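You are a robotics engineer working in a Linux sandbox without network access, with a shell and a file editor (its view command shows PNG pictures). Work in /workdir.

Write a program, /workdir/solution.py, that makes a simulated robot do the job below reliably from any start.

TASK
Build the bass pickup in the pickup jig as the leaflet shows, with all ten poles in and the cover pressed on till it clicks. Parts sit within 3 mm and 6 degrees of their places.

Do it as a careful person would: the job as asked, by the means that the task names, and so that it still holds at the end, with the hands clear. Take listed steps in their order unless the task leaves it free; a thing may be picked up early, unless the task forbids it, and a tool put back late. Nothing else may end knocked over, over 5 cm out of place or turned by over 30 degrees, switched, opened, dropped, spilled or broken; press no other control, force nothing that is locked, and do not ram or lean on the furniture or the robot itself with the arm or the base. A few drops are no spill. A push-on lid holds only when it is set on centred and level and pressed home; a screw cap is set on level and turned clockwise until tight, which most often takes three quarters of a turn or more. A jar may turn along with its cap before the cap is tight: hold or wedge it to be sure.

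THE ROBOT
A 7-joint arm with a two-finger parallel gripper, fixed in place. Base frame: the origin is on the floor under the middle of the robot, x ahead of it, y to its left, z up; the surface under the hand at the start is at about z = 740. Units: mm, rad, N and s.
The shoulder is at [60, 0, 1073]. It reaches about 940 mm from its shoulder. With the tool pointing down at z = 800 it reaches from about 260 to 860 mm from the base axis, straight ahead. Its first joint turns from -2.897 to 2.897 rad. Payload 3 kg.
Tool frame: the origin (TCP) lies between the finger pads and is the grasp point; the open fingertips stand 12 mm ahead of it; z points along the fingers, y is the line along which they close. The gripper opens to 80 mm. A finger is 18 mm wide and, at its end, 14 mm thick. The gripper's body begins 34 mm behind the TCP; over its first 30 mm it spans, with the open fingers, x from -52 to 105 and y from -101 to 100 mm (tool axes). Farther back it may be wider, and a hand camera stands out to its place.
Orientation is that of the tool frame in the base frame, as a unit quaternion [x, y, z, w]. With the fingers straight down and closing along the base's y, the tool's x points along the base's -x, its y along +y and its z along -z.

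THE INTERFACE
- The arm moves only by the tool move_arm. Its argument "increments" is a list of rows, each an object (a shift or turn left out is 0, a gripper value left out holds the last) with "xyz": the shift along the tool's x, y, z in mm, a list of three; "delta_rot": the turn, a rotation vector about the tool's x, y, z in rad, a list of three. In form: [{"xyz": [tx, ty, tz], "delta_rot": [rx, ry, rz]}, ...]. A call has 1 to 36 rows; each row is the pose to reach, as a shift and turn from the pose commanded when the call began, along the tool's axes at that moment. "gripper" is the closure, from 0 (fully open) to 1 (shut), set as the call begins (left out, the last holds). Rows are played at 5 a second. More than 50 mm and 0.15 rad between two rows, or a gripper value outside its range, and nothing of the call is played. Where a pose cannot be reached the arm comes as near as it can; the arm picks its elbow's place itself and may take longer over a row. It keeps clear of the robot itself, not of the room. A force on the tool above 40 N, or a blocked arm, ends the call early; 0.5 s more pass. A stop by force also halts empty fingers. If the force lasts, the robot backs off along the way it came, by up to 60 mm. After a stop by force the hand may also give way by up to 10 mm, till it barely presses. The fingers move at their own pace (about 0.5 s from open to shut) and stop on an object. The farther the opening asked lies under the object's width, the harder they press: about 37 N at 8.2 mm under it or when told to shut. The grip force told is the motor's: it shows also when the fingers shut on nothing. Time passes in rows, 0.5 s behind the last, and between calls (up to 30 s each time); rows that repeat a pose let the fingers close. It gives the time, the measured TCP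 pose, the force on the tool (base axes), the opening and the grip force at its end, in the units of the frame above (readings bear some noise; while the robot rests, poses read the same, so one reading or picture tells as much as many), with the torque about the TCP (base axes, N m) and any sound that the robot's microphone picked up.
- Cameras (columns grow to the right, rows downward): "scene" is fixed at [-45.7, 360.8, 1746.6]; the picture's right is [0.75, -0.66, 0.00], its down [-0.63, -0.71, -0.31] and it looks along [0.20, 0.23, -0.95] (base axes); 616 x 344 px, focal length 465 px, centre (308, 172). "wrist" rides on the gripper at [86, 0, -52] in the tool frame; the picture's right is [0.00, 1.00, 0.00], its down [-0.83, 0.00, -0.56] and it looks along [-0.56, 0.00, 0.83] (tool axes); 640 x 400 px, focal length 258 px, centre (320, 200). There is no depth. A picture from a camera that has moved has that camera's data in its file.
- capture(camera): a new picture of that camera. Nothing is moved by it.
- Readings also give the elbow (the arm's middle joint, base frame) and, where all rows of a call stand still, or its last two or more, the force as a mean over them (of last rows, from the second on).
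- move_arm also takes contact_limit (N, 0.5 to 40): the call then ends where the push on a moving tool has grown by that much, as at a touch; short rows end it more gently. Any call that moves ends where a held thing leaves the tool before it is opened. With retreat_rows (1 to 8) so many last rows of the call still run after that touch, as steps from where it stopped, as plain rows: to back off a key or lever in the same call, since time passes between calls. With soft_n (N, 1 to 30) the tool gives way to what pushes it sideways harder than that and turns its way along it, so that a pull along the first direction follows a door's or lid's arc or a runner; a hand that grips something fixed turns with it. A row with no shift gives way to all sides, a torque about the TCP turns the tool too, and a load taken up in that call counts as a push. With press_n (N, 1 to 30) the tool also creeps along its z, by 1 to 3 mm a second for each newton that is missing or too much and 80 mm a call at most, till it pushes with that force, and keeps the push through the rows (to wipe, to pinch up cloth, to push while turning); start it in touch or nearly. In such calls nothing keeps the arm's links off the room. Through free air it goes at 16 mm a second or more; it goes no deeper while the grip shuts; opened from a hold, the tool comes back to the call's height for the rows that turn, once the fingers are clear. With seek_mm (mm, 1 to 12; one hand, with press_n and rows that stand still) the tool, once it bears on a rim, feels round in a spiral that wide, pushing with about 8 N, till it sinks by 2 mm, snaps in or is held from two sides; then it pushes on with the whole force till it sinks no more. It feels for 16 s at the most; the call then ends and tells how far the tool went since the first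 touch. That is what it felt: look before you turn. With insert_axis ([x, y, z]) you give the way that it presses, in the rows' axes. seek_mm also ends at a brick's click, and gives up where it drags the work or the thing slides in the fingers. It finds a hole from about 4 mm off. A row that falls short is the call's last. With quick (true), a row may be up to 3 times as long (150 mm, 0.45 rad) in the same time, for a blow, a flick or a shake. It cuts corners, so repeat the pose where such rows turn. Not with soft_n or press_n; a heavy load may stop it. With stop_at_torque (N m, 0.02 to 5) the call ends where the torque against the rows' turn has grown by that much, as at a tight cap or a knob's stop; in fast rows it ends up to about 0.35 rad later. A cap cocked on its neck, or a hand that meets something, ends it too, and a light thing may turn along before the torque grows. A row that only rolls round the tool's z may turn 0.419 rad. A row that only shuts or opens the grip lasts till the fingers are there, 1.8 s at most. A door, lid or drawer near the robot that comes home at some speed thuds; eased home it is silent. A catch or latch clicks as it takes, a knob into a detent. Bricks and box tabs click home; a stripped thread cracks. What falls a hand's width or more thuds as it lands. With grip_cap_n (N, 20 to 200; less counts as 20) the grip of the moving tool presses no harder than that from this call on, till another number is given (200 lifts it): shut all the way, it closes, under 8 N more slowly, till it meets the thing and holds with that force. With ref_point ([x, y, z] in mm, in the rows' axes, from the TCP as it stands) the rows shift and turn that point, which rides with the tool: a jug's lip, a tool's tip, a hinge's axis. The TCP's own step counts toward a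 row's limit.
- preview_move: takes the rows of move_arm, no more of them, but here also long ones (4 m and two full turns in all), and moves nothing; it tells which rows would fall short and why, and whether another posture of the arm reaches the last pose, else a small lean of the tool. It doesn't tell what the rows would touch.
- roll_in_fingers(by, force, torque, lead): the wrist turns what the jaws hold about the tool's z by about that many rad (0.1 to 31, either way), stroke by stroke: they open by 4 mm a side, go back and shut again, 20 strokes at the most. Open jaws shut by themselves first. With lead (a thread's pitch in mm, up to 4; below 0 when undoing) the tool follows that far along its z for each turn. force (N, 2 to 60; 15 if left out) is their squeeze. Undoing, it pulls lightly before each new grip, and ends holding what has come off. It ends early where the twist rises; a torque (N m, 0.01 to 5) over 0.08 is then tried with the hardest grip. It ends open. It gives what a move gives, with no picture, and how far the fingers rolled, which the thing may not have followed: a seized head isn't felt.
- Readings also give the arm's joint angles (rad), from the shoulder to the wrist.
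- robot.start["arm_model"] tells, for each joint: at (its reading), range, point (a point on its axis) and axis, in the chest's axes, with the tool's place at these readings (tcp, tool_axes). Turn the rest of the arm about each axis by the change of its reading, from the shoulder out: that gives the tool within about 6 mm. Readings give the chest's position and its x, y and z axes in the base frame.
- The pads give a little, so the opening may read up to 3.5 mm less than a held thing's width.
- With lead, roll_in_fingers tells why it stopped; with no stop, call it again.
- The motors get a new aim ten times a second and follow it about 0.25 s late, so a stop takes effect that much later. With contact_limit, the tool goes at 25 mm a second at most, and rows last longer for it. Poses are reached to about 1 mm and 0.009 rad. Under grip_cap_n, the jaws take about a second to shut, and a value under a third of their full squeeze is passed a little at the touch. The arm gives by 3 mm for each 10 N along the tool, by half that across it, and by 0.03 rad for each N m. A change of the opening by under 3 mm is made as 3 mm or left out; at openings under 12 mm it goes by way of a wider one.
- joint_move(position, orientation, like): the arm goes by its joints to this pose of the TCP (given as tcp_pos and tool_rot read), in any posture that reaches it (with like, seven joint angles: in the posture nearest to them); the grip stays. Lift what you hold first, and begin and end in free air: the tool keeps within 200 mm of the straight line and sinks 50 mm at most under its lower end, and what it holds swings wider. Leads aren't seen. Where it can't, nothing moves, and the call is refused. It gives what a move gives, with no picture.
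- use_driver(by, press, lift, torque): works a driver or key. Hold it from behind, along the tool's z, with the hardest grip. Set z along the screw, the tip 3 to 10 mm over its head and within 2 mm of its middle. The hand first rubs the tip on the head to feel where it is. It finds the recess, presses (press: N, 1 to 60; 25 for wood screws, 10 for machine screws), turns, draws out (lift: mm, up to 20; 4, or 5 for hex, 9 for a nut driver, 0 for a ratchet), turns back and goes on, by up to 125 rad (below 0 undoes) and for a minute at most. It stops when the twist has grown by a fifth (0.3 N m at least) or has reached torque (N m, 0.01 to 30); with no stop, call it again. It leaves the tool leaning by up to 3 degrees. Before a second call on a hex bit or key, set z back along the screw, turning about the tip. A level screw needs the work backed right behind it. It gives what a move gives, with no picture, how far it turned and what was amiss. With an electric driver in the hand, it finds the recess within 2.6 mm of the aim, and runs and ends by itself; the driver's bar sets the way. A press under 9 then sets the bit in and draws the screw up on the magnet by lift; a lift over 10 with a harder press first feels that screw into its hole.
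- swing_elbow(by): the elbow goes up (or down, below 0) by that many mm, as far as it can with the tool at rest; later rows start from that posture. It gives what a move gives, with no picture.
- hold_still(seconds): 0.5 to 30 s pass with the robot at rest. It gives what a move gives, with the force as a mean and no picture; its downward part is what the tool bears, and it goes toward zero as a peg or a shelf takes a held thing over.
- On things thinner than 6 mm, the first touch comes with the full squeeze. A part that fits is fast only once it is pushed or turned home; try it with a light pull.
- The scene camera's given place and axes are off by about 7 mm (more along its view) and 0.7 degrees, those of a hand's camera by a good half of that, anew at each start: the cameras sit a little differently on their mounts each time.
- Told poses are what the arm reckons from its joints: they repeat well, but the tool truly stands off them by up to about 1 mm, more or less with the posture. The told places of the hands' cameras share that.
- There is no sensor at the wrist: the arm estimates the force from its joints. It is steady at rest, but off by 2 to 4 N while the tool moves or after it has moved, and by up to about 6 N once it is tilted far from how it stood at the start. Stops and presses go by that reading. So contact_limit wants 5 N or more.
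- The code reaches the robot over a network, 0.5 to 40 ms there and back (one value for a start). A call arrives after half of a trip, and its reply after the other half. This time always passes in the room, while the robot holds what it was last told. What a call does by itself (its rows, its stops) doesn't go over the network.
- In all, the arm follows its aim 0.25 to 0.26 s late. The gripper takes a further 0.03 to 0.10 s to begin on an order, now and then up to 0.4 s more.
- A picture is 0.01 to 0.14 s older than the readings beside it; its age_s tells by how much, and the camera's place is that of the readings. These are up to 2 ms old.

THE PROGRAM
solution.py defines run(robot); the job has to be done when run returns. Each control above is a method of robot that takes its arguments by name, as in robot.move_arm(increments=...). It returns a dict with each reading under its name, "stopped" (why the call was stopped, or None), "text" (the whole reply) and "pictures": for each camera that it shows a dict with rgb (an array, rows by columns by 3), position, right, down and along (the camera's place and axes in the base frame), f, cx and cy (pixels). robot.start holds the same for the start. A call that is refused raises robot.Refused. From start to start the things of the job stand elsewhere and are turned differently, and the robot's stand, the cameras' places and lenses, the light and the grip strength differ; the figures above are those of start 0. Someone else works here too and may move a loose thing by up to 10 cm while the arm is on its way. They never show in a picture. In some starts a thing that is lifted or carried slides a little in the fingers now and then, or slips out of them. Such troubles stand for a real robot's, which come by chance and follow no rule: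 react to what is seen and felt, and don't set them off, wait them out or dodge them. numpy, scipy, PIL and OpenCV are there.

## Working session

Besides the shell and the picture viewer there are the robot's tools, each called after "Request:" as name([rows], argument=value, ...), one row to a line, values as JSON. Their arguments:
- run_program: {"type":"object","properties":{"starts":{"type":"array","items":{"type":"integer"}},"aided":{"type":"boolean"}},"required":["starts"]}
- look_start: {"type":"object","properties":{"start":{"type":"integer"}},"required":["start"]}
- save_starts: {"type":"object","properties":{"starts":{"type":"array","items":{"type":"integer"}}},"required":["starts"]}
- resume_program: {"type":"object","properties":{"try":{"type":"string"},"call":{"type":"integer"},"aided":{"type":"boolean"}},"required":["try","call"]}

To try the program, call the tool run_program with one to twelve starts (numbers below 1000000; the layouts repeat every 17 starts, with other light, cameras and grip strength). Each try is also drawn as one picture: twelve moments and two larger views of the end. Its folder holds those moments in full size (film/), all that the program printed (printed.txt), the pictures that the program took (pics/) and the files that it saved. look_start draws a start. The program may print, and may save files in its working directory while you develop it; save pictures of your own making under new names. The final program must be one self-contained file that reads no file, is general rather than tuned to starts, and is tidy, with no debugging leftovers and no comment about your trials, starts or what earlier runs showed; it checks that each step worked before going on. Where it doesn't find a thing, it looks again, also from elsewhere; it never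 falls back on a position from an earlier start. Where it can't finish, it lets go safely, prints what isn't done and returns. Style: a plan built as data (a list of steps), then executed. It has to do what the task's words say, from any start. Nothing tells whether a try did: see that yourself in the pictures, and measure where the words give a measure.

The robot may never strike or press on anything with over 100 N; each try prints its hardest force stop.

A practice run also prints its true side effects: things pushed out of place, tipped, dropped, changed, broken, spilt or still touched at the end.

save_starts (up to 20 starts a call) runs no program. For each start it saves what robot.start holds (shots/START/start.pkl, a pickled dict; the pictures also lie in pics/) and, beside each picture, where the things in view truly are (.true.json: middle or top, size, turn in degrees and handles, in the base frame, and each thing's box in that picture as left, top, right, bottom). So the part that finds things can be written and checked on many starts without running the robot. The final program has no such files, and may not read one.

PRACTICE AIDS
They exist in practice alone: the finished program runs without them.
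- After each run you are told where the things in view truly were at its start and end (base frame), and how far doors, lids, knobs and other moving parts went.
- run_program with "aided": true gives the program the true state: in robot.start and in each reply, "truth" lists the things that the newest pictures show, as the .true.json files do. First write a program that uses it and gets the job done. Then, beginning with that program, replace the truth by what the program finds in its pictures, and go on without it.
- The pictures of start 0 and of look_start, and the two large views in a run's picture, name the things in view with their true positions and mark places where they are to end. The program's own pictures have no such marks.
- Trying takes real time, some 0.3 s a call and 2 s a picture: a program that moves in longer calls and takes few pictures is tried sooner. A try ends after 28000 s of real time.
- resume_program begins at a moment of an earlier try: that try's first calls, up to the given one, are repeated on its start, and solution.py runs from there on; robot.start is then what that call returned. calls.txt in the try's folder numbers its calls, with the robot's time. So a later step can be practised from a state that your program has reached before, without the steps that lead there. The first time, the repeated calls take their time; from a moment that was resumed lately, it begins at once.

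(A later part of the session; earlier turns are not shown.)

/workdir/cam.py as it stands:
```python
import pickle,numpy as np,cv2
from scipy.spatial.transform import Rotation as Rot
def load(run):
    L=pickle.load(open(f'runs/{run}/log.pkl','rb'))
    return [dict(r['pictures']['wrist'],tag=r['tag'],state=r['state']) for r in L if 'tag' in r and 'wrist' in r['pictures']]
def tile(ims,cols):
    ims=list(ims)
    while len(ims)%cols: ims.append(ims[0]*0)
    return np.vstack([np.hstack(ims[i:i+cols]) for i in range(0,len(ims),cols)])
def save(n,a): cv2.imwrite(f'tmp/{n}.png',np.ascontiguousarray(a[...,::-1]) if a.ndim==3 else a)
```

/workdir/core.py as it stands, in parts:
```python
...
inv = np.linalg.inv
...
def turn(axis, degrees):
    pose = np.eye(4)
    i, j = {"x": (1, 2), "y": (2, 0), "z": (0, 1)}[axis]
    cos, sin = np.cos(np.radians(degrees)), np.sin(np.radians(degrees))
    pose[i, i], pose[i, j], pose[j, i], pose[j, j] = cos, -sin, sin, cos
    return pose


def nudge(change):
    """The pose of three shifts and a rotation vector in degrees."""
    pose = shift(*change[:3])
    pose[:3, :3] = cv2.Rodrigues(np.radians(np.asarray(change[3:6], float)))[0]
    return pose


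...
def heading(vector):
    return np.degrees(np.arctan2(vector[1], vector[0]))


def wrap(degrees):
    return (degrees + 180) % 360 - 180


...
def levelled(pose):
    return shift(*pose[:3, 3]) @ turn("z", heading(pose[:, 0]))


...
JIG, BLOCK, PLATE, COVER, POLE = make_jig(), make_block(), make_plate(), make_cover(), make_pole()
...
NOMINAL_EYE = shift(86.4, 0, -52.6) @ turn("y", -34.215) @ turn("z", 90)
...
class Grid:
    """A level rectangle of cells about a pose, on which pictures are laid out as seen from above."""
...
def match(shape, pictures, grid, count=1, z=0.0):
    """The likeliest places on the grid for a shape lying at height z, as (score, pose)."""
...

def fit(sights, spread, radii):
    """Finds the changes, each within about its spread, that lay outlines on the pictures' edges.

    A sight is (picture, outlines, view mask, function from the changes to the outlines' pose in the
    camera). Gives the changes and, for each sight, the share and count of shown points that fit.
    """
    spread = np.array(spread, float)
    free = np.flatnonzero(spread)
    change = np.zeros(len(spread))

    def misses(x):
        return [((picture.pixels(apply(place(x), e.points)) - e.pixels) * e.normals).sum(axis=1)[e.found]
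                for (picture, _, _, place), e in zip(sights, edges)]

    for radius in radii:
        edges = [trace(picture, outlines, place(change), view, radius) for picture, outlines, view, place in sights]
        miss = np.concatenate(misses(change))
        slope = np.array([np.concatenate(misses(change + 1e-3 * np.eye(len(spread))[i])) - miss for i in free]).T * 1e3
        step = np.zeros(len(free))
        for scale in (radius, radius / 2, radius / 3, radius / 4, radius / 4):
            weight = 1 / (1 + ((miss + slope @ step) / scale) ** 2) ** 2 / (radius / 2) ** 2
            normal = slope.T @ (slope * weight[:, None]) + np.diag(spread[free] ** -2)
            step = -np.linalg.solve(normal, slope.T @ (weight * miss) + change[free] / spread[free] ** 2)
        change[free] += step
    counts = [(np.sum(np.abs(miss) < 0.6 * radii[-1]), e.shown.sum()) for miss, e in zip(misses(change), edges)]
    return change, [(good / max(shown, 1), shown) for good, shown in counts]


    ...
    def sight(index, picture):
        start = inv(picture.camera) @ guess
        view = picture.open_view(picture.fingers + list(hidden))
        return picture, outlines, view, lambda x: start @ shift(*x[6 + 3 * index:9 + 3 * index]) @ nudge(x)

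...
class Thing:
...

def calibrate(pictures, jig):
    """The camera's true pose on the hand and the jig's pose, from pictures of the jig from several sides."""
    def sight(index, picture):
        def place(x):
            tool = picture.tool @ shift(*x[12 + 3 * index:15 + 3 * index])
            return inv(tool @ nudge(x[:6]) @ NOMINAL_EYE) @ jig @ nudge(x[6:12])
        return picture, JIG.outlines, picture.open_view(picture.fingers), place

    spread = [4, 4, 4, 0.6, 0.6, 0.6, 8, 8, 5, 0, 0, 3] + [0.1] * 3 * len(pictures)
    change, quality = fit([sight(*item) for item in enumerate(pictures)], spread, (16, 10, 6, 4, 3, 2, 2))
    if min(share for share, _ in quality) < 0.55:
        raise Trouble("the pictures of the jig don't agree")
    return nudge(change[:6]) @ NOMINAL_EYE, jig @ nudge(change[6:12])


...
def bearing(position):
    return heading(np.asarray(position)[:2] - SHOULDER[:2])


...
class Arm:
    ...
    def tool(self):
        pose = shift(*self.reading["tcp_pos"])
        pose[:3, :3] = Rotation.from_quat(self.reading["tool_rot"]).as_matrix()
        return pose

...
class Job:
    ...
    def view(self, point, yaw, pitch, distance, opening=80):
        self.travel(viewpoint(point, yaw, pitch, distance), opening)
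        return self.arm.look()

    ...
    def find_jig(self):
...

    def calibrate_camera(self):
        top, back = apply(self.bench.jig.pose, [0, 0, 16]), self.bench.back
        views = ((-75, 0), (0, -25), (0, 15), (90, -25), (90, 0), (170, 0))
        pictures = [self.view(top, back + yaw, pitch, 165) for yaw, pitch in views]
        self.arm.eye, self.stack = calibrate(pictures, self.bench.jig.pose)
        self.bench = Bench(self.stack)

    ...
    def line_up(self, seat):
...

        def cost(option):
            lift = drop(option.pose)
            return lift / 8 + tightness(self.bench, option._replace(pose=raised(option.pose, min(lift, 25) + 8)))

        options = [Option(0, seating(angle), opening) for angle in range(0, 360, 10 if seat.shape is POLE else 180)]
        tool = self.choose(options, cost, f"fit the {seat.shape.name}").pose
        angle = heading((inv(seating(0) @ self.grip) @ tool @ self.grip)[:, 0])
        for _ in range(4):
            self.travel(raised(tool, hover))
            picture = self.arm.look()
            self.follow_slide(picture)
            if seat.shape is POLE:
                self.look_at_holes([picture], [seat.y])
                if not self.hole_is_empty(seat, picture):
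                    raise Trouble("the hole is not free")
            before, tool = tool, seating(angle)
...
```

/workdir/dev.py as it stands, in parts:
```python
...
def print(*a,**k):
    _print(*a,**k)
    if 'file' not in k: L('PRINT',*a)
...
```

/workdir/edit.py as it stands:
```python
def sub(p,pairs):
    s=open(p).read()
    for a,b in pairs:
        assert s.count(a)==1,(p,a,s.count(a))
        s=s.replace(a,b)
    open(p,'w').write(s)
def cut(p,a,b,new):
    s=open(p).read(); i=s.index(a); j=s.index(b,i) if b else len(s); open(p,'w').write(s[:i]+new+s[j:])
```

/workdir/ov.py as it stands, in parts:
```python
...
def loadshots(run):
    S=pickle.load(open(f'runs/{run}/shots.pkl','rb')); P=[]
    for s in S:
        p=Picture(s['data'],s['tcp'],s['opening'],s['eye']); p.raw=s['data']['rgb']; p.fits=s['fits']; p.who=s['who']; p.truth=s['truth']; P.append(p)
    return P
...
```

```bash
cd /workdir; cat > t21.py <<'E'
import sys,glob,core
from ov import *
np.set_printoptions(precision=2,suppress=True,linewidth=170)
_fit=core.fit; LAST={}
def fit(*a):
    LAST['r']=_fit(*a); return LAST['r']
core.fit=fit
def cal(run,k=0):
    P=loadshots(run); first=[i for i,p in enumerate(P) if p.who!='look' and not any(f[0]=='find_jig' for f in p.fits)]
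    i0=max(i for i,p in enumerate(P) if any(f[0]=='find_jig' and f[3]>.6 for f in p.fits))
    pose=[f for f in P[i0].fits if f[0]=='find_jig'][-1][2]
    away=abs(wrap(heading(pose[:,1])-bearing(pose[:3,3])))<90
    jig=levelled(pose)@turn('z',0 if away else 180); pics=P[i0+1+6*k:i0+7+6*k]
    try: core.calibrate(pics,jig)
    except Trouble: pass
    ch,q=LAST['r']; return pics,jig,ch,q
if __name__=='__main__':
    for run in sys.argv[1:]:
        pics,jig,ch,q=cal(run); print(run,np.array([s for s,_ in q]),ch[:6],ch[6:12],(jig@nudge(ch[6:12]))[:3,3])
E
python3 t21.py $(ls runs | grep -E "^04[23]")
```

```text
042_start101 [0.97 0.98 1.   0.97 0.91 0.96] [-3.58 -0.72  4.71 -0.08 -0.27  0.46] [ 1.9   3.85 -7.27  0.    0.   -0.34] [199.96 605.33 740.19]
042_start111 [0.92 0.99 0.99 1.   0.92 0.96] [-0.38  0.29  1.93 -0.29 -0.04  0.07] [-1.46  0.72 -4.25  0.    0.   -0.33] [ 99.88 604.74 739.32]
042_start549 [0.92 0.95 0.97 0.92 0.9  0.97] [ 3.91 -1.37 -5.44 -0.    0.04  0.5 ] [ 2.13 -1.95  4.46  0.    0.   -0.37] [ 49.75 604.37 739.5 ]
042_start561 [0.9  0.91 0.9  0.92 0.95 0.91] [-5.3  -0.63 11.28  0.11 -0.1   0.22] [  1.55   2.99 -13.04   0.     0.    -0.25] [100.   604.51 740.2 ]
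043_start111 [0.94 1.   0.99 1.   0.97 0.96] [-0.33  0.28  1.91 -0.29 -0.06  0.07] [-1.27  0.81 -4.41  0.    0.   -0.29] [ 99.88 604.76 739.36]
043_start112 [0.91 0.95 0.94 0.97 0.94 0.96] [-1.89  0.73  3.91 -0.12  0.05 -0.02] [-1.73  1.38 -5.81  0.    0.   -0.2 ] [149.94 604.8  739.95]
043_start113 [0.93 1.   1.   0.98 0.94 0.97] [ 1.3  -3.71  0.85  0.15  0.25  0.04] [ 5.12  0.42 -3.3   0.    0.    0.23] [604.97 299.44 740.08]
043_start114 [1.   1.   1.   1.   0.98 1.  ] [ 3.22 -2.02  2.08  0.01 -0.03  0.18] [ 2.56 -3.01 -2.91  0.    0.   -0.15] [498.92 498.83 740.37]
043_start115 [0.92 0.99 0.99 0.95 0.93 0.94] [-4.18 -1.87  4.2   0.07  0.13 -0.01] [ 2.45  2.36 -7.01  0.    0.    0.05] [149.84 605.62 740.45]
043_start116 [0.95 0.99 0.99 0.97 0.92 0.98] [-0.54 -2.82  1.48  0.33 -0.19 -0.09] [ 4.27  1.42 -4.15  0.    0.    0.55] [498.26 427.71 739.96]
043_start117 [0.91 0.97 0.99 0.93 0.96 0.98] [-1.27  3.13 -1.04 -0.46 -0.34  0.04] [-5.62  3.47 -1.27  0.    0.   -0.27] [427.99 498.76 740.31]
043_start118 [0.41 0.95 0.71 0.34 0.32 0.16] [ 0.69  1.33  0.11  0.3   1.   -0.38] [-2.35 -2.43 -1.25  0.    0.    0.65] [195.67 609.97 740.6 ]
043_start119 [0.91 0.98 0.99 0.97 0.98 0.97] [-1.73  0.96 10.72 -0.29 -0.04 -0.13] [ -2.51  -0.32 -12.37   0.     0.    -0.17] [100.14 604.84 740.  ]
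043_start120 [0.9  0.97 0.96 0.92 0.97 0.95] [ 3.2   1.84 -6.57 -0.3   0.08  0.28] [-3.31 -0.83  4.73  0.    0.   -0.49] [533.55 392.89 739.53]
043_start121 [0.91 0.96 0.99 0.96 0.99 0.99] [ 6.   -0.33 -6.91 -0.35 -0.09  0.08] [-1.59 -1.89  5.15  0.    0.   -0.39] [ 604.22 -151.06  739.49]
043_start122 [0.93 0.99 0.99 0.98 0.97 0.99] [-1.08  1.95  0.23 -0.15 -0.03 -0.4 ] [-4.71  1.74 -3.56  0.    0.    0.57] [604.66 -50.37 739.81]
```

```bash
cd /workdir; cp core.py core_old.py; python3 - <<'E'
from edit import sub
sub('src/3_vision.py',[
('''def fit(sights, spread, radii):
''','''def fit(sights, spread, radii, start=0.0):
'''),
('''    change = np.zeros(len(spread))
''','''    change = np.zeros(len(spread)) + start
'''),
])
s=open('src/3_vision.py').read()
print('def calibrate' in s, 'def calibrate' in open('src/4_bench.py').read())
f='src/3_vision.py' if 'def calibrate' in s else 'src/4_bench.py'
sub(f,[
('''    """The camera's true pose on the hand and the jig's pose, from pictures of the jig from several sides."""
''','''    """The camera's true pose on the hand and the jig's pose, from pictures of the jig from several sides.

    At first each picture is shifted by itself to where it shows the jig; then all have to agree.
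    """
'''),
('''    spread = [4, 4, 4, 0.6, 0.6, 0.6, 8, 8, 5, 0, 0, 3] + [0.1] * 3 * len(pictures)
    change, quality = fit([sight(*item) for item in enumerate(pictures)], spread, (16, 10, 6, 4, 3, 2, 2))
''','''    def offset(picture):
        (_, seen), = match(JIG, [picture], Grid(jig, 130, 95, 2))
        return picture.tool[:3, :3].T @ (jig - seen)[:3, 3]

    sights = [sight(*item) for item in enumerate(pictures)]
    change = np.concatenate([np.zeros(12), *map(offset, pictures)])
    for slack, radii in ((10, (16, 12, 10, 6, 4)), (0.1, (6, 4, 3, 2, 2))):
        spread = [5, 5, 8, 0.6, 0.6, 0.6, 10, 10, 10, 0, 0, 3] + [slack] * 3 * len(pictures)
        change, quality = fit(sights, spread, radii, change)
'''),
])
E
./build.sh dev.py; python3 t21.py $(ls runs | grep -E "^04[23]")
cat > t22.py <<'E'
import sys,glob,core,core_old,copy
from ov import *
from multiprocessing import Pool
np.set_printoptions(precision=2,suppress=True,linewidth=170)
def one(run):
    P=loadshots(run)
    i0=min(i for i,p in enumerate(P) if any(f[0]=='find_jig' and f[3]>.6 for f in p.fits))
    pose=[f for f in P[i0].fits if f[0]=='find_jig'][-1][2]
    away=abs(wrap(heading(pose[:,1])-bearing(pose[:3,3])))<90
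    jig=levelled(pose)@turn('z',0 if away else 180); pics=P[i0+1:i0+7]
    try: eye,J=core.calibrate(pics,jig)
    except Trouble: return run,None,[]
    rng=np.random.default_rng(int(run.split('start')[1])); out=[]
    for k in range(6):
        err=nudge(rng.normal(0,1,6)*[6,6,11,.8,.8,.8])   # in the camera's axes
        E=eye@err@inv(NOMINAL_EYE)
        ps=[]
        for p in pics:
            q=copy.copy(p); q.tool=p.tool@E; ps.append(q)
        g=levelled(P[i0].tool@eye@err@inv(P[i0].tool@eye)@J)
        r=[]
        for m in(core_old,core):
            try: _,j=m.calibrate(ps,g); r.append(np.linalg.norm((j-J)[:3,3]))
            except (Trouble,core_old.Trouble): r.append(99)
        out.append((*r,np.linalg.norm(err[:3,3])))
    return run,(inv(NOMINAL_EYE)@eye)[:3,3],out
if __name__=='__main__':
    cv2.setNumThreads(1)
    runs=sorted(f.split('/')[1] for f in glob.glob('runs/0[234]*/shots.pkl'))
    runs=[r for r in runs if 'calibrate' in open(f'runs/{r}/log.txt').read() and r[:3] in('020','027','042','043','021','022','023','024','025','026')]
    with Pool(4) as pool: R=pool.map(one,runs)
    print('failed',[r for r,e,o in R if e is None]); E=np.array([e for _,e,_ in R if e is not None]); print(len(E),'sd',E.std(0),'mean',E.mean(0),'max',np.abs(E).max(0))
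    O=np.array([o for r in R for o in r[2]]); print(len(O),'old rejected',(O[:,0]==99).sum(),'old wrong',((O[:,0]>.5)&(O[:,0]<99)).sum(),'new rejected',(O[:,1]==99).sum(),'new wrong',((O[:,1]>.5)&(O[:,1]<99)).sum(), 'p95',np.percentile(O[:,1],[50,95]))
    for r in R:
        for o in r[2]:
            if o[1]>.5: print(r[0],np.array(o))
E
nproc; time OMP_NUM_THREADS=1 python3 t22.py
```

```text
False True
042_start101 [0.97 0.98 1.   0.97 0.9  0.96] [-3.58 -0.72  4.73 -0.08 -0.27  0.47] [ 1.9   3.85 -7.29  0.    0.   -0.34] [199.96 605.33 740.17]
042_start111 [0.92 0.99 0.99 1.   0.92 0.96] [-0.39  0.29  1.94 -0.29 -0.04  0.06] [-1.46  0.72 -4.26  0.    0.   -0.33] [ 99.88 604.74 739.31]
042_start549 [0.92 0.95 0.97 0.92 0.9  0.97] [ 3.91 -1.37 -5.47 -0.    0.04  0.5 ] [ 2.13 -1.95  4.48  0.    0.   -0.37] [ 49.75 604.37 739.52]
042_start561 [0.9  0.92 0.9  0.92 0.95 0.91] [-5.3  -0.63 11.33  0.11 -0.1   0.22] [  1.56   2.99 -13.09   0.     0.    -0.25] [100.   604.51 740.16]
043_start111 [0.94 1.   0.99 1.   0.97 0.96] [-0.33  0.28  1.92 -0.29 -0.07  0.07] [-1.27  0.81 -4.42  0.    0.   -0.29] [ 99.88 604.76 739.35]
043_start112 [0.91 0.95 0.95 0.97 0.94 0.96] [-1.89  0.73  3.93 -0.12  0.05 -0.03] [-1.73  1.38 -5.83  0.    0.   -0.2 ] [149.94 604.8  739.93]
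043_start113 [0.93 1.   1.   0.98 0.94 0.97] [ 1.3  -3.72  0.86  0.15  0.25  0.04] [ 5.12  0.42 -3.31  0.    0.    0.23] [604.97 299.43 740.08]
043_start114 [1.   1.   1.   1.   0.98 1.  ] [ 3.21 -2.02  2.08  0.01 -0.03  0.18] [ 2.56 -3.01 -2.91  0.    0.   -0.15] [498.92 498.83 740.37]
043_start115 [0.92 0.99 0.99 0.95 0.93 0.94] [-4.18 -1.88  4.23  0.07  0.13 -0.01] [ 2.45  2.36 -7.04  0.    0.    0.05] [149.85 605.62 740.42]
043_start116 [0.95 0.99 0.99 0.97 0.92 0.98] [-0.54 -2.82  1.49  0.33 -0.19 -0.09] [ 4.27  1.42 -4.16  0.    0.    0.55] [498.27 427.71 739.95]
043_start117 [0.91 0.97 0.99 0.93 0.97 0.98] [-1.26  3.13 -1.03 -0.46 -0.34  0.04] [-5.62  3.47 -1.27  0.    0.   -0.27] [427.99 498.76 740.31]
043_start118 [0.97 1.   0.99 1.   0.98 1.  ] [ 6.87 -3.44  2.62  0.24  0.09 -0.23] [ 2.39 -7.89 -2.6   0.    0.    0.48] [200.38 604.48 739.25]
043_start119 [0.91 0.98 0.99 0.97 0.97 0.97] [-1.72  0.96 10.76 -0.29 -0.05 -0.13] [ -2.51  -0.32 -12.41   0.     0.    -0.17] [100.14 604.84 739.96]
043_start120 [0.91 0.97 0.95 0.93 0.97 0.94] [ 3.2   1.83 -6.6  -0.3   0.08  0.29] [-3.31 -0.83  4.76  0.    0.   -0.5 ] [533.55 392.89 739.55]
043_start121 [0.91 0.96 0.99 0.96 0.99 0.99] [ 6.   -0.33 -6.94 -0.35 -0.09  0.08] [-1.59 -1.89  5.17  0.    0.   -0.39] [ 604.22 -151.06  739.51]
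043_start122 [0.93 0.99 0.99 0.98 0.97 0.99] [-1.08  1.95  0.23 -0.15 -0.03 -0.4 ] [-4.71  1.74 -3.56  0.    0.    0.57] [604.66 -50.37 739.81]
2multiprocessing.pool.RemoteTraceback: 
"""
Traceback (most recent call last):
  File "/workdir/t22.py", line 7, in one
    i0=min(i for i,p in enumerate(P) if any(f[0]=='find_jig' and f[3]>.6 for f in p.fits))
ValueError: min() iterable argument is empty
"""

The above exception was the direct cause of the following exception:

Traceback (most recent call last):
  File "/workdir/t22.py", line 31, in <module>
    with Pool(4) as pool: R=pool.map(one,runs)
                            ~~~~~~~~^^^^^^^^^^
ValueError: min() iterable argument is empty

real	5m4.974s
user	8m17.599s
sys	0m8.333s
```

```bash
cd /workdir; python3 - <<'E'
from edit import sub
sub('t22.py',[("    i0=min(i for i,p in enumerate(P) if any(f[0]=='find_jig' and f[3]>.6 for f in p.fits))\n","    i0=min([i for i,p in enumerate(P) if any(f[0]=='find_jig' and f[3]>.6 for f in p.fits)]+[999])\n    if i0+7>len(P): return run,None,[]\n"),("range(6)","range(4)"),("Pool(4)","Pool(2)")])
E
time OMP_NUM_THREADS=1 timeout 560 python3 t22.py
```

```text
failed ['023_start59', '024_start57', '025_start59', '027_start73']
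42 sd [2.01 2.21 4.76] mean [-0.26 -0.48  1.84] max [ 4.25  7.02 12.42]
168 old rejected 94 old wrong 0 new rejected 0 new wrong 0 p95 [0.01 0.04]
real	3m32.317s
user	5m33.019s
sys	0m7.636s
```

```bash
cd /workdir; for r in 023_start59 024_start57 025_start59 027_start73; do echo $r $(grep -c "find_jig pic" runs/$r/log.txt) $(grep -E "STEP" runs/$r/log.txt | head -3 | cut -c9-40 | tr '\n' '|'); done; python3 - <<'E'
from edit import sub
sub('src/7_job.py',[
('''    def calibrate_camera(self):
        top, back''','''    def calibrate_camera(self):
        if self.setbacks:
            self.find_jig()
        top, back'''),
('self.view(top, back + yaw, pitch, 165) for','self.view(top, back + yaw, pitch, 165 + 10 * self.setbacks) for'),
])
E
./build.sh dev.py; awk 'length>120' core.py; rm core_old.py
```

```text
023_start59 88 STEP up [ 0.3 0.4 -0.5 2.3 0| STEP find the jig [ 0.4 0.2 -0|
024_start57 0 STEP jig [ 0.4 0.5 0.3 2.1 -| STEP calibrate the wrist camera| STEP stock [ 0.1 0.6 0.6 2. |
025_start59 0 STEP jig [ 0.3 0.4 -0.5 2.3 | STEP calibrate the wrist camera| STEP stock [-0.3 0.4 0.1 2.2|
027_start73 1 STEP find the jig [ 1.1 -0.6 0| STEP calibrate the wrist camera|
```

Request:
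run_program(starts=[118,123,124,125,126,127,128,129,130,131,132,133])

```text
start 118: the program ran to its end; ended at 700 s after 421 calls; force stops 0; side effects: none; picture: runs/044_start118/film.png
truly, at the start (base frame, mm): green baseplate middle [113.0, 713.0, 758.0], turned 4.0 degrees; wound bass coil middle [46.0, 607.0, 747.0], turned -120.0 degrees; wound bass coil middle [-115.0, 570.0, 747.0], turned 153.0 degrees; pole piece middle [223.0, 755.0, 750.0], turned -118.0 degrees; pole piece middle [448.0, 651.0, 750.0], turned -61.0 degrees; pole piece middle [183.0, 770.0, 750.0], turned 139.0 degrees; pole piece middle [311.0, 694.0, 750.0], turned -176.0 degrees; pole piece middle [134.0, 547.0, 750.0], turned -81.0 degrees; pole piece middle [295.0, 629.0, 750.0], turned -6.0 degrees; pole piece middle [280.0, 701.0, 750.0], turned 94.0 degrees; pole piece middle [428.0, 498.0, 750.0], turned 100.0 degrees; black bass cover middle [163.0, 449.0, 749.0], turned 115.0 degrees; baseplate rest middle [113.0, 713.0, 747.0], turned 4.0 degrees
truly, at the end (base frame, mm): green baseplate middle [201.0, 606.0, 760.0], turned 0.0 degrees; wound bass coil middle [201.0, 594.0, 766.0], turned -180.0 degrees; pole piece middle [201.0, 617.0, 769.0], turned -178.0 degrees; pole piece middle [166.0, 594.0, 769.0], turned -1.0 degrees; pole piece middle [236.0, 594.0, 769.0], turned -85.0 degrees; pole piece middle [183.0, 616.0, 769.0], turned -159.0 degrees; pole piece middle [218.0, 594.0, 769.0], turned -30.0 degrees; pole piece middle [218.0, 617.0, 769.0], turned 23.0 degrees; pole piece middle [166.0, 617.0, 769.0], turned 95.0 degrees; pole piece middle [183.0, 594.0, 769.0], turned -167.0 degrees; pole piece middle [236.0, 617.0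, 769.0], turned 73.0 degrees; pole piece middle [201.0, 594.0, 769.0], turned -71.0 degrees; black bass cover middle [201.0, 606.0, 768.0], turned -180.0 degrees; baseplate rest middle [113.0, 713.0, 747.0], turned 4.0 degrees; drilled pole block middle [380.0, 630.0, 749.0], turned 0.0 degrees; bass pickup leaflet middle [166.0, 923.0, 873.0], turned -1.0 degrees
set coil 2 on its pins: the coil doesn't sit right
set coil 2 on its pins: the part slipped out of the fingers
put in pole 4: the part slipped out of the fingers
The pickup is built and its cover has clicked.

start 123: the program ran to its end; ended at 577 s after 360 calls; force stops 0; side effects: none; picture: runs/044_start123/film.png
truly, at the start (base frame, mm): green baseplate middle [68.0, 720.0, 758.0], turned 1.0 degrees; wound bass coil middle [6.0, 525.0, 747.0], turned 174.0 degrees; wound bass coil middle [-59.0, 601.0, 747.0], turned 25.0 degrees; pole piece middle [388.0, 627.0, 745.0], turned 108.0 degrees; pole piece middle [436.0, 569.0, 750.0], turned -177.0 degrees; pole piece middle [394.0, 541.0, 750.0], turned 56.0 degrees; pole piece middle [379.0, 587.0, 750.0], turned 29.0 degrees; black bass cover middle [201.0, 699.0, 749.0], turned -22.0 degrees; control pot middle [557.0, 560.0, 757.0], turned 20.0 degrees; drilled pole block middle [321.0, 614.0, 749.0], turned 0.0 degrees; control pot middle [492.0, 626.0, 757.0], turned -35.0 degrees
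truly, at the end (base frame, mm): green baseplate middle [151.0, 606.0, 760.0], turned 0.0 degrees; wound bass coil middle [151.0, 617.0, 766.0], turned -180.0 degrees; wound bass coil middle [151.0, 594.0, 766.0], turned 0.0 degrees; pole piece middle [186.0, 617.0, 769.0], turned -103.0 degrees; pole piece middle [168.0, 594.0, 769.0], turned -149.0 degrees; pole piece middle [133.0, 617.0, 769.0], turned -70.0 degrees; pole piece middle [116.0, 617.0, 769.0], turned 138.0 degrees; pole piece middle [185.0, 594.0, 769.0], turned 148.0 degrees; pole piece middle [168.0, 617.0, 769.0], turned -47.0 degrees; pole piece middle [151.0, 595.0, 769.0], turned -178.0 degrees; pole piece middle [133.0, 595.0, 769.0], turned 52.0 degrees; pole piece middle [150.0, 617.0, 769.0], turned 43.0 degrees; pole piece middle [116.0, 594.0, 769.0], turned 90.0 degrees; black bass cover middle [151.0, 606.0, 768.0], turned 0.0 degrees; baseplate rest middle [68.0, 720.0, 747.0], turned 1.0 degrees; drilled pole block middle [321.0, 614.0, 749.0], turned 0.0 degrees
set coil 1 on its pins: the part slipped out of the fingers
set coil 2 on its pins: the part slipped out of the fingers
The pickup is built and its cover has clicked.

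start 124: the program ran to its end; ended at 573 s after 362 calls; force stops 0; side effects: none; picture: runs/044_start124/film.png
truly, at the start (base frame, mm): green baseplate middle [-20.0, 737.0, 758.0], turned 2.0 degrees; wound bass coil middle [-150.0, 784.0, 747.0], turned 171.0 degrees; wound bass coil middle [-143.0, 660.0, 747.0], turned -95.0 degrees; pole piece middle [10.0, 793.0, 750.0], turned 172.0 degrees; pole piece middle [299.0, 543.0, 750.0], turned -159.0 degrees; pole piece middle [23.0, 514.0, 750.0], turned -49.0 degrees; pole piece middle [71.0, 546.0, 750.0], turned 26.0 degrees; pole piece middle [260.0, 756.0, 750.0], turned -153.0 degrees; pole piece middle [338.0, 532.0, 750.0], turned 90.0 degrees; pole piece middle [203.0, 787.0, 750.0], turned -170.0 degrees; pole piece middle [-32.0, 525.0, 750.0], turned -106.0 degrees; pole piece middle [151.0, 555.0, 750.0], turned -169.0 degrees; pole piece middle [61.0, 668.0, 750.0], turned 67.0 degrees; black bass cover middle [110.0, 754.0, 749.0], turned -1.0 degrees; drilled pole block middle [237.0, 669.0, 749.0], turned -10.0 degrees; baseplate rest middle [-20.0, 737.0, 747.0], turned 2.0 degrees
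truly, at the end (base frame, mm): green baseplate middle [51.0, 605.0, 760.0], turned 0.0 degrees; wound bass coil middle [51.0, 594.0, 766.0], turned -180.0 degrees; wound bass coil middle [50.0, 617.0, 766.0], turned -1.0 degrees; pole piece middle [85.0, 616.0, 769.0], turned -119.0 degrees; pole piece middle [33.0, 594.0, 769.0], turned 150.0 degrees; pole piece middle [33.0, 617.0, 769.0], turned 41.0 degrees; pole piece middle [69.0, 594.0, 769.0], turned 55.0 degrees; pole piece middle [86.0, 595.0, 769.0], turned 168.0 degrees; pole piece middle [50.0, 594.0, 769.0], turned -170.0 degrees; pole piece middle [16.0, 594.0, 769.0], turned -168.0 degrees; pole piece middle [68.0, 617.0, 769.0], turned -56.0 degrees; pole piece middle [50.0, 617.0, 769.0], turned -169.0 degrees; pole piece middle [16.0, 617.0, 769.0], turned 72.0 degrees; black bass cover middle [51.0, 605.0, 768.0], turned 0.0 degrees; baseplate rest middle [-20.0, 737.0, 747.0], turned 2.0 degrees; drilled pole block middle [237.0, 668.0, 749.0], turned -10.0 degrees
set coil 1 on its pins: the part slipped out of the fingers
set coil 2 on its pins: the part slipped out of the fingers
The pickup is built and its cover has clicked.

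start 125: the program ran to its end; ended at 462 s after 292 calls; force stops 0; side effects: none; picture: runs/044_start125/film.png
truly, at the start (base frame, mm): green baseplate middle [487.0, 575.0, 758.0], turned -60.0 degrees; wound bass coil middle [377.0, 348.0, 747.0], turned 135.0 degrees; wound bass coil middle [411.0, 473.0, 747.0], turned 52.0 degrees; pole piece middle [596.0, 312.0, 750.0], turned 2.0 degrees; pole piece middle [824.0, 322.0, 750.0], turned 50.0 degrees; pole piece middle [815.0, 368.0, 750.0], turned 180.0 degrees; pole piece middle [604.0, 576.0, 750.0], turned 16.0 degrees; pole piece middle [603.0, 138.0, 750.0], turned -92.0 degrees; pole piece middle [594.0, 199.0, 750.0], turned -45.0 degrees; pole piece middle [464.0, 383.0, 750.0], turned -133.0 degrees; pole piece middle [672.0, 361.0, 750.0], turned 0.0 degrees; pole piece middle [643.0, 371.0, 750.0], turned -106.0 degrees; pole piece middle [743.0, 412.0, 750.0], turned 53.0 degrees; black bass cover middle [649.0, 487.0, 749.0], turned -54.0 degrees; drilled pole block middle [729.0, 292.0, 749.0], turned -41.0 degrees
truly, at the end (base frame, mm): green baseplate middle [535.0, 392.0, 760.0], turned -45.0 degrees; wound bass coil middle [527.0, 384.0, 766.0], turned 135.0 degrees; wound bass coil middle [542.0, 401.0, 766.0], turned 135.0 degrees; pole piece middle [518.0, 425.0, 769.0], turned 6.0 degrees; pole piece middle [552.0, 359.0, 769.0], turned 57.0 degrees; pole piece middle [527.0, 384.0, 769.0], turned -134.0 degrees; pole piece middle [555.0, 388.0, 769.0], turned 51.0 degrees; pole piece middle [515.0, 396.0, 769.0], turned -147.0 degrees; pole piece middle [567.0, 376.0, 769.0], turned -9.0 degrees; pole piece middle [539.0, 372.0, 769.0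], turned -78.0 degrees; pole piece middle [543.0, 401.0, 769.0], turned 5.0 degrees; pole piece middle [531.0, 413.0, 769.0], turned -151.0 degrees; pole piece middle [502.0, 409.0, 769.0], turned 48.0 degrees; black bass cover middle [535.0, 392.0, 768.0], turned -45.0 degrees; baseplate rest middle [487.0, 575.0, 747.0], turned -60.0 degrees; drilled pole block middle [729.0, 292.0, 749.0], turned -41.0 degrees
set the cover on: the part slipped out of the fingers
The pickup is built and its cover has clicked.

start 126: the program ran to its end; ended at 456 s after 291 calls; force stops 0; side effects: none; picture: runs/044_start126/film.png
truly, at the start (base frame, mm): green baseplate middle [500.0, 574.0, 758.0], turned -64.0 degrees; wound bass coil middle [440.0, 323.0, 747.0], turned 114.0 degrees; wound bass coil middle [267.0, 416.0, 747.0], turned -144.0 degrees; pole piece middle [371.0, 391.0, 750.0], turned 21.0 degrees; pole piece middle [493.0, 343.0, 750.0], turned 91.0 degrees; pole piece middle [579.0, 293.0, 750.0], turned 114.0 degrees; pole piece middle [464.0, 477.0, 750.0], turned 26.0 degrees; pole piece middle [800.0, 273.0, 750.0], turned -138.0 degrees; pole piece middle [773.0, 349.0, 750.0], turned 0.0 degrees; pole piece middle [556.0, 257.0, 750.0], turned -116.0 degrees; pole piece middle [526.0, 488.0, 750.0], turned 95.0 degrees; pole piece middle [726.0, 388.0, 745.0], turned 123.0 degrees; pole piece middle [647.0, 169.0, 750.0], turned 170.0 degrees; black bass cover middle [648.0, 467.0, 749.0], turned -42.0 degrees; baseplate rest middle [500.0, 574.0, 747.0], turned -64.0 degrees
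truly, at the end (base frame, mm): green baseplate middle [534.0, 393.0, 760.0], turned -45.0 degrees; wound bass coil middle [542.0, 401.0, 766.0], turned 135.0 degrees; wound bass coil middle [526.0, 385.0, 766.0], turned 135.0 degrees; pole piece middle [502.0, 410.0, 769.0], turned 77.0 degrees; pole piece middle [518.0, 425.0, 769.0], turned 86.0 degrees; pole piece middle [542.0, 401.0, 769.0], turned 119.0 degrees; pole piece middle [555.0, 389.0, 769.0], turned 21.0 degrees; pole piece middle [539.0, 373.0, 769.0], turned -143.0 degrees; pole piece middle [514.0, 397.0, 769.0], turned -24.0 degrees; pole piece middle [567.0, 377.0, 769.0], turned -121.0 degrees; pole piece middle [530.0, 413.0, 769.0], turned 21.0 degrees; pole piece middle [551.0, 360.0, 769.0], turned 22.0 degrees; pole piece middle [526.0, 385.0, 769.0], turned 127.0 degrees; black bass cover middle [534.0, 393.0, 768.0], turned -45.0 degrees; baseplate rest middle [500.0, 574.0, 747.0], turned -64.0 degrees; drilled pole block middle [679.0, 283.0, 749.0], turned -45.0 degrees
The pickup is built and its cover has clicked.

start 127: the program ran to its end; ended at 504 s after 321 calls; force stops 0; side effects: none; picture: runs/044_start127/film.png
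truly, at the start (base frame, mm): green baseplate middle [767.0, -76.0, 758.0], turned -105.0 degrees; wound bass coil middle [467.0, -161.0, 747.0], turned -26.0 degrees; wound bass coil middle [447.0, -72.0, 747.0], turned -161.0 degrees; pole piece middle [774.0, -177.0, 750.0], turned -73.0 degrees; pole piece middle [719.0, -170.0, 750.0], turned 1.0 degrees; pole piece middle [515.0, 49.0, 750.0], turned -162.0 degrees; pole piece middle [647.0, -343.0, 750.0], turned 36.0 degrees; pole piece middle [793.0, -211.0, 750.0], turned 131.0 degrees; pole piece middle [667.0, -41.0, 750.0], turned 81.0 degrees; pole piece middle [658.0, -386.0, 750.0], turned -159.0 degrees; pole piece middle [482.0, -296.0, 750.0], turned -28.0 degrees; pole piece middle [752.0, -259.0, 750.0], turned -72.0 degrees; black bass cover middle [703.0, 124.0, 749.0], turned -84.0 degrees; drilled pole block middle [630.0, -280.0, 749.0], turned -90.0 degrees; baseplate rest middle [767.0, -76.0, 747.0], turned -105.0 degrees; control pot middle [626.0, -442.0, 757.0], turned -125.0 degrees
truly, at the end (base frame, mm): green baseplate middle [606.0, -100.0, 760.0], turned -90.0 degrees; wound bass coil middle [617.0, -99.0, 766.0], turned -90.0 degrees; wound bass coil middle [595.0, -100.0, 766.0], turned -90.0 degrees; pole piece middle [617.0, -117.0, 769.0], turned -153.0 degrees; pole piece middle [617.0, -82.0, 769.0], turned -89.0 degrees; pole piece middle [617.0, -99.0, 769.0], turned -161.0 degrees; pole piece middle [595.0, -83.0, 769.0], turned 116.0 degrees; pole piece middle [595.0, -118.0, 769.0], turned 76.0 degrees; pole piece middle [595.0, -65.0, 769.0], turned 133.0 degrees; pole piece middle [617.0, -65.0, 769.0], turned 80.0 degrees; pole piece middle [595.0,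 -135.0, 769.0], turned -158.0 degrees; pole piece middle [595.0, -100.0, 769.0], turned -27.0 degrees; pole piece middle [618.0, -134.0, 769.0], turned -133.0 degrees; black bass cover middle [606.0, -100.0, 768.0], turned -90.0 degrees; baseplate rest middle [767.0, -76.0, 747.0], turned -105.0 degrees; drilled pole block middle [630.0, -280.0, 749.0], turned -90.0 degrees
lay the baseplate in the jig: the part slipped out of the fingers
The pickup is built and its cover has clicked.

start 128: the program ran to its end; ended at 458 s after 280 calls; force stops 0; side effects: none; picture: runs/044_start128/film.png
truly, at the start (base frame, mm): green baseplate middle [151.0, 750.0, 758.0], turned -11.0 degrees; wound bass coil middle [-41.0, 543.0, 747.0], turned 84.0 degrees; pole piece middle [370.0, 722.0, 750.0], turned -54.0 degrees; pole piece middle [388.0, 614.0, 750.0], turned -89.0 degrees; pole piece middle [9.0, 611.0, 750.0], turned -53.0 degrees; pole piece middle [28.0, 661.0, 750.0], turned -127.0 degrees; pole piece middle [191.0, 502.0, 750.0], turned -146.0 degrees; pole piece middle [371.0, 524.0, 750.0], turned 147.0 degrees; pole piece middle [223.0, 600.0, 750.0], turned 163.0 degrees; pole piece middle [304.0, 745.0, 750.0], turned -19.0 degrees; pole piece middle [16.0, 534.0, 750.0], turned -82.0 degrees; pole piece middle [210.0, 549.0, 750.0], turned 45.0 degrees; black bass cover middle [93.0, 444.0, 749.0], turned 4.0 degrees; baseplate rest middle [151.0, 750.0, 747.0], turned -11.0 degrees; drilled pole block middle [280.0, 630.0, 749.0], turned 0.0 degrees
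truly, at the end (base frame, mm): green baseplate middle [99.0, 606.0, 760.0], turned 0.0 degrees; wound bass coil middle [99.0, 617.0, 766.0], turned 0.0 degrees; wound bass coil middle [99.0, 595.0, 766.0], turned 0.0 degrees; pole piece middle [99.0, 595.0, 769.0], turned -64.0 degrees; pole piece middle [82.0, 595.0, 769.0], turned -108.0 degrees; pole piece middle [134.0, 595.0, 769.0], turned -49.0 degrees; pole piece middle [117.0, 595.0, 769.0], turned -160.0 degrees; pole piece middle [117.0, 617.0, 769.0], turned -147.0 degrees; pole piece middle [64.0, 595.0, 769.0], turned -153.0 degrees; pole piece middle [82.0, 617.0, 769.0], turned 162.0 degrees; pole piece middle [134.0, 617.0, 769.0], turned -78.0 degrees; pole piece middle [64.0, 617.0, 769.0], turned -82.0 degrees; pole piece middle [99.0, 618.0, 769.0], turned 45.0 degrees; black bass cover middle [99.0, 606.0, 768.0], turned 0.0 degrees; baseplate rest middle [151.0, 750.0, 747.0], turned -11.0 degrees; drilled pole block middle [280.0, 630.0, 749.0], turned 0.0 degrees
The pickup is built and its cover has clicked.

start 129: the program ran to its end; ended at 443 s after 275 calls; force stops 0; side effects: none; picture: runs/044_start129/film.png
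truly, at the start (base frame, mm): green baseplate middle [85.0, 733.0, 758.0], turned -21.0 degrees; wound bass coil middle [69.0, 498.0, 747.0], turned 7.0 degrees; wound bass coil middle [-60.0, 636.0, 747.0], turned -29.0 degrees; pole piece middle [249.0, 516.0, 750.0], turned 158.0 degrees; pole piece middle [336.0, 785.0, 750.0], turned -11.0 degrees; pole piece middle [261.0, 467.0, 750.0], turned 58.0 degrees; pole piece middle [235.0, 471.0, 750.0], turned 30.0 degrees; pole piece middle [276.0, 560.0, 750.0], turned -59.0 degrees; pole piece middle [395.0, 521.0, 750.0], turned -90.0 degrees; pole piece middle [386.0, 687.0, 750.0], turned 74.0 degrees; pole piece middle [298.0, 485.0, 750.0], turned 39.0 degrees; black bass cover middle [210.0, 725.0, 749.0], turned 0.0 degrees; drilled pole block middle [330.0, 630.0, 749.0], turned 0.0 degrees; control pot middle [557.0, 560.0, 757.0], turned 20.0 degrees; control pot middle [492.0, 626.0, 757.0], turned -35.0 degrees
truly, at the end (base frame, mm): green baseplate middle [151.0, 605.0, 760.0], turned 0.0 degrees; wound bass coil middle [151.0, 616.0, 766.0], turned 0.0 degrees; wound bass coil middle [151.0, 594.0, 766.0], turned 0.0 degrees; pole piece middle [168.0, 616.0, 769.0], turned 159.0 degrees; pole piece middle [185.0, 594.0, 769.0], turned 9.0 degrees; pole piece middle [116.0, 594.0, 769.0], turned 118.0 degrees; pole piece middle [186.0, 616.0, 769.0], turned 30.0 degrees; pole piece middle [133.0, 616.0, 769.0], turned 125.0 degrees; pole piece middle [150.0, 616.0, 769.0], turned -59.0 degrees; pole piece middle [169.0, 594.0, 769.0], turned -86.0 degrees; pole piece middle [150.0, 594.0, 769.0], turned 33.0 degrees; pole piece middle [116.0, 617.0, 769.0], turned -46.0 degrees; pole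 piece middle [133.0, 593.0, 769.0], turned 19.0 degrees; black bass cover middle [151.0, 605.0, 768.0], turned 1.0 degrees; baseplate rest middle [85.0, 733.0, 747.0], turned -21.0 degrees; drilled pole block middle [330.0, 630.0, 749.0], turned 0.0 degrees
The pickup is built and its cover has clicked.

start 130: the program ran to its end; ended at 578 s after 353 calls; force stops 0; side effects: none; picture: runs/044_start130/film.png
truly, at the start (base frame, mm): green baseplate middle [737.0, 367.0, 758.0], turned -87.0 degrees; wound bass coil middle [727.0, 478.0, 747.0], turned 31.0 degrees; wound bass coil middle [518.0, 536.0, 747.0], turned -71.0 degrees; pole piece middle [646.0, 189.0, 750.0], turned 13.0 degrees; pole piece middle [532.0, 94.0, 750.0], turned 58.0 degrees; pole piece middle [764.0, 147.0, 750.0], turned 38.0 degrees; pole piece middle [556.0, 195.0, 750.0], turned -163.0 degrees; pole piece middle [499.0, 126.0, 750.0], turned -94.0 degrees; pole piece middle [711.0, 218.0, 750.0], turned 128.0 degrees; pole piece middle [681.0, 235.0, 745.0], turned 81.0 degrees; pole piece middle [676.0, 307.0, 750.0], turned 74.0 degrees; pole piece middle [748.0, 35.0, 745.0], turned 73.0 degrees; pole piece middle [512.0, 223.0, 750.0], turned 38.0 degrees; black bass cover middle [449.0, 347.0, 749.0], turned -45.0 degrees; drilled pole block middle [646.0, 90.0, 749.0], turned -101.0 degrees; control pot middle [626.0, -42.0, 757.0], turned -125.0 degrees
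truly, at the end (base frame, mm): green baseplate middle [605.0, 301.0, 760.0], turned -90.0 degrees; wound bass coil middle [594.0, 300.0, 766.0], turned 90.0 degrees; wound bass coil middle [617.0, 301.0, 766.0], turned -90.0 degrees; pole piece middle [617.0, 301.0, 769.0], turned 14.0 degrees; pole piece middle [594.0, 318.0, 769.0], turned 27.0 degrees; pole piece middle [594.0, 300.0, 769.0], turned 78.0 degrees; pole piece middle [617.0, 318.0, 769.0], turned -133.0 degrees; pole piece middle [594.0, 335.0, 769.0], turned -38.0 degrees; pole piece middle [617.0, 266.0, 769.0], turned 127.0 degrees; pole piece middle [594.0, 283.0, 769.0], turned 0.0 degrees; pole piece middle [617.0, 336.0, 769.0], turned 75.0 degrees; pole piece middle [594.0, 266.0, 769.0], turned 79.0 degrees; pole piece middle [617.0, 283.0, 769.0], turned 38.0 degrees; black bass cover middle [605.0, 301.0, 768.0], turned 90.0 degrees; baseplate rest middle [737.0, 367.0, 747.0], turned -87.0 degrees; drilled pole block middle [646.0, 90.0, 749.0], turned -101.0 degrees
put in pole 10: the fingers closed to 0.0 mm instead of 9.5
The pickup is built and its cover has clicked.

start 131: the program ran to its end; ended at 497 s after 315 calls; force stops 0; side effects: none; picture: runs/044_start131/film.png
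truly, at the start (base frame, mm): green baseplate middle [527.0, 669.0, 758.0], turned -58.0 degrees; wound bass coil middle [324.0, 474.0, 747.0], turned -65.0 degrees; wound bass coil middle [386.0, 649.0, 747.0], turned 75.0 degrees; pole piece middle [404.0, 564.0, 750.0], turned -44.0 degrees; pole piece middle [460.0, 368.0, 750.0], turned 168.0 degrees; pole piece middle [553.0, 351.0, 750.0], turned 114.0 degrees; pole piece middle [631.0, 465.0, 750.0], turned 31.0 degrees; pole piece middle [634.0, 262.0, 750.0], turned 4.0 degrees; pole piece middle [651.0, 602.0, 750.0], turned 6.0 degrees; pole piece middle [752.0, 410.0, 750.0], turned -143.0 degrees; pole piece middle [489.0, 381.0, 750.0], turned 53.0 degrees; pole piece middle [617.0, 639.0, 750.0], turned -63.0 degrees; pole piece middle [529.0, 286.0, 750.0], turned 164.0 degrees; black bass cover middle [600.0, 560.0, 749.0], turned -35.0 degrees; drilled pole block middle [643.0, 389.0, 749.0], turned -45.0 degrees; baseplate rest middle [527.0, 669.0, 747.0], turned -58.0 degrees
truly, at the end (base frame, mm): green baseplate middle [499.0, 499.0, 760.0], turned 135.0 degrees; wound bass coil middle [507.0, 507.0, 766.0], turned -45.0 degrees; wound bass coil middle [490.0, 491.0, 766.0], turned 135.0 degrees; pole piece middle [482.0, 532.0, 769.0], turned -49.0 degrees; pole piece middle [519.0, 494.0, 769.0], turned 162.0 degrees; pole piece middle [515.0, 466.0, 769.0], turned 169.0 degrees; pole piece middle [507.0, 507.0, 769.0], turned 36.0 degrees; pole piece middle [465.0, 515.0, 769.0], turned 60.0 degrees; pole piece middle [490.0, 491.0, 769.0], turned 31.0 degrees; pole piece middle [478.0, 503.0, 769.0], turned -58.0 degrees; pole piece middle [494.0, 519.0, 769.0], turned 38.0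 degrees; pole piece middle [503.0, 478.0, 769.0], turned -48.0 degrees; pole piece middle [532.0, 482.0, 769.0], turned 169.0 degrees; black bass cover middle [499.0, 499.0, 768.0], turned 135.0 degrees; baseplate rest middle [527.0, 669.0, 747.0], turned -58.0 degrees; drilled pole block middle [643.0, 389.0, 749.0], turned -45.0 degrees
lay the baseplate in the jig: held like this, the baseplate can't be set low enough
The pickup is built and its cover has clicked.

start 132: the program ran to its end; ended at 449 s after 277 calls; force stops 0; side effects: none; picture: runs/044_start132/film.png
truly, at the start (base frame, mm): green baseplate middle [75.0, 725.0, 758.0], turned 0.0 degrees; wound bass coil middle [124.0, 483.0, 747.0], turned 168.0 degrees; wound bass coil middle [-53.0, 735.0, 747.0], turned -19.0 degrees; pole piece middle [404.0, 739.0, 750.0], turned 102.0 degrees; pole piece middle [366.0, 728.0, 750.0], turned 39.0 degrees; pole piece middle [374.0, 514.0, 750.0], turned 93.0 degrees; pole piece middle [272.0, 687.0, 750.0], turned -44.0 degrees; pole piece middle [317.0, 539.0, 750.0], turned 84.0 degrees; pole piece middle [418.0, 766.0, 750.0], turned 114.0 degrees; pole piece middle [365.0, 478.0, 750.0], turned 2.0 degrees; pole piece middle [236.0, 467.0, 750.0], turned -76.0 degrees; pole piece middle [407.0, 644.0, 750.0], turned 90.0 degrees; black bass cover middle [199.0, 718.0, 749.0], turned 151.0 degrees; baseplate rest middle [75.0, 725.0, 747.0], turned 0.0 degrees
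truly, at the end (base frame, mm): green baseplate middle [150.0, 606.0, 760.0], turned 0.0 degrees; wound bass coil middle [150.0, 617.0, 766.0], turned -180.0 degrees; wound bass coil middle [150.0, 594.0, 766.0], turned 0.0 degrees; pole piece middle [150.0, 594.0, 769.0], turned 133.0 degrees; pole piece middle [132.0, 594.0, 769.0], turned 90.0 degrees; pole piece middle [150.0, 617.0, 769.0], turned 94.0 degrees; pole piece middle [116.0, 616.0, 769.0], turned -45.0 degrees; pole piece middle [167.0, 594.0, 769.0], turned 134.0 degrees; pole piece middle [185.0, 594.0, 769.0], turned 173.0 degrees; pole piece middle [168.0, 617.0, 769.0], turned 2.0 degrees; pole piece middle [133.0, 616.0, 769.0], turned -76.0 degrees; pole piece middle [115.0, 594.0, 769.0], turned -138.0 degrees; pole piece middle [185.0, 617.0, 769.0], turned 100.0 degrees; black bass cover middle [150.0, 606.0, 768.0], turned 180.0 degrees; baseplate rest middle [75.0, 725.0, 747.0], turned 0.0 degrees; drilled pole block middle [330.0, 630.0, 749.0], turned 0.0 degrees
The pickup is built and its cover has clicked.

start 133: the program ran to its end; ended at 649 s after 405 calls; force stops 0; side effects: none; picture: runs/044_start133/film.png
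truly, at the start (base frame, mm): green baseplate middle [507.0, 605.0, 758.0], turned -32.0 degrees; wound bass coil middle [411.0, 293.0, 747.0], turned 43.0 degrees; wound bass coil middle [412.0, 577.0, 747.0], turned -59.0 degrees; pole piece middle [725.0, 466.0, 750.0], turned 167.0 degrees; pole piece middle [409.0, 503.0, 750.0], turned -86.0 degrees; pole piece middle [789.0, 318.0, 750.0], turned 3.0 degrees; pole piece middle [675.0, 244.0, 750.0], turned -130.0 degrees; pole piece middle [725.0, 316.0, 750.0], turned -27.0 degrees; pole piece middle [557.0, 231.0, 750.0], turned 55.0 degrees; pole piece middle [757.0, 264.0, 750.0], turned 57.0 degrees; pole piece middle [544.0, 267.0, 750.0], turned -55.0 degrees; pole piece middle [428.0, 509.0, 745.0], turned -140.0 degrees; pole piece middle [414.0, 405.0, 750.0], turned 107.0 degrees; black bass cover middle [630.0, 480.0, 749.0], turned -104.0 degrees; drilled pole block middle [643.0, 318.0, 749.0], turned -45.0 degrees; control pot middle [754.0, 109.0, 757.0], turned -25.0 degrees
truly, at the end (base frame, mm): green baseplate middle [498.0, 429.0, 760.0], turned -45.0 degrees; wound bass coil middle [507.0, 436.0, 766.0], turned -45.0 degrees; wound bass coil middle [490.0, 421.0, 766.0], turned -45.0 degrees; pole piece middle [502.0, 408.0, 769.0], turned -178.0 degrees; pole piece middle [494.0, 449.0, 769.0], turned -2.0 degrees; pole piece middle [490.0, 421.0, 769.0], turned 54.0 degrees; pole piece middle [465.0, 446.0, 769.0], turned -74.0 degrees; pole piece middle [532.0, 411.0, 769.0], turned -23.0 degrees; pole piece middle [519.0, 425.0, 769.0], turned 61.0 degrees; pole piece middle [477.0, 433.0, 769.0], turned 42.0 degrees; pole piece middle [507.0, 437.0, 769.0], turned -120.0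 degrees; pole piece middle [515.0, 396.0, 769.0], turned 19.0 degrees; pole piece middle [482.0, 461.0, 769.0], turned 112.0 degrees; black bass cover middle [498.0, 429.0, 768.0], turned -45.0 degrees; drilled pole block middle [643.0, 318.0, 749.0], turned -45.0 degrees; baseplate rest middle [511.0, 620.0, 747.0], turned -18.0 degrees
lay the baseplate in the jig: the part slipped out of the fingers
lay the baseplate in the jig: the fingers closed to 1.8 mm instead of 50
lay the baseplate in the jig: the part slipped out of the fingers
The pickup is built and its cover has clicked.
```

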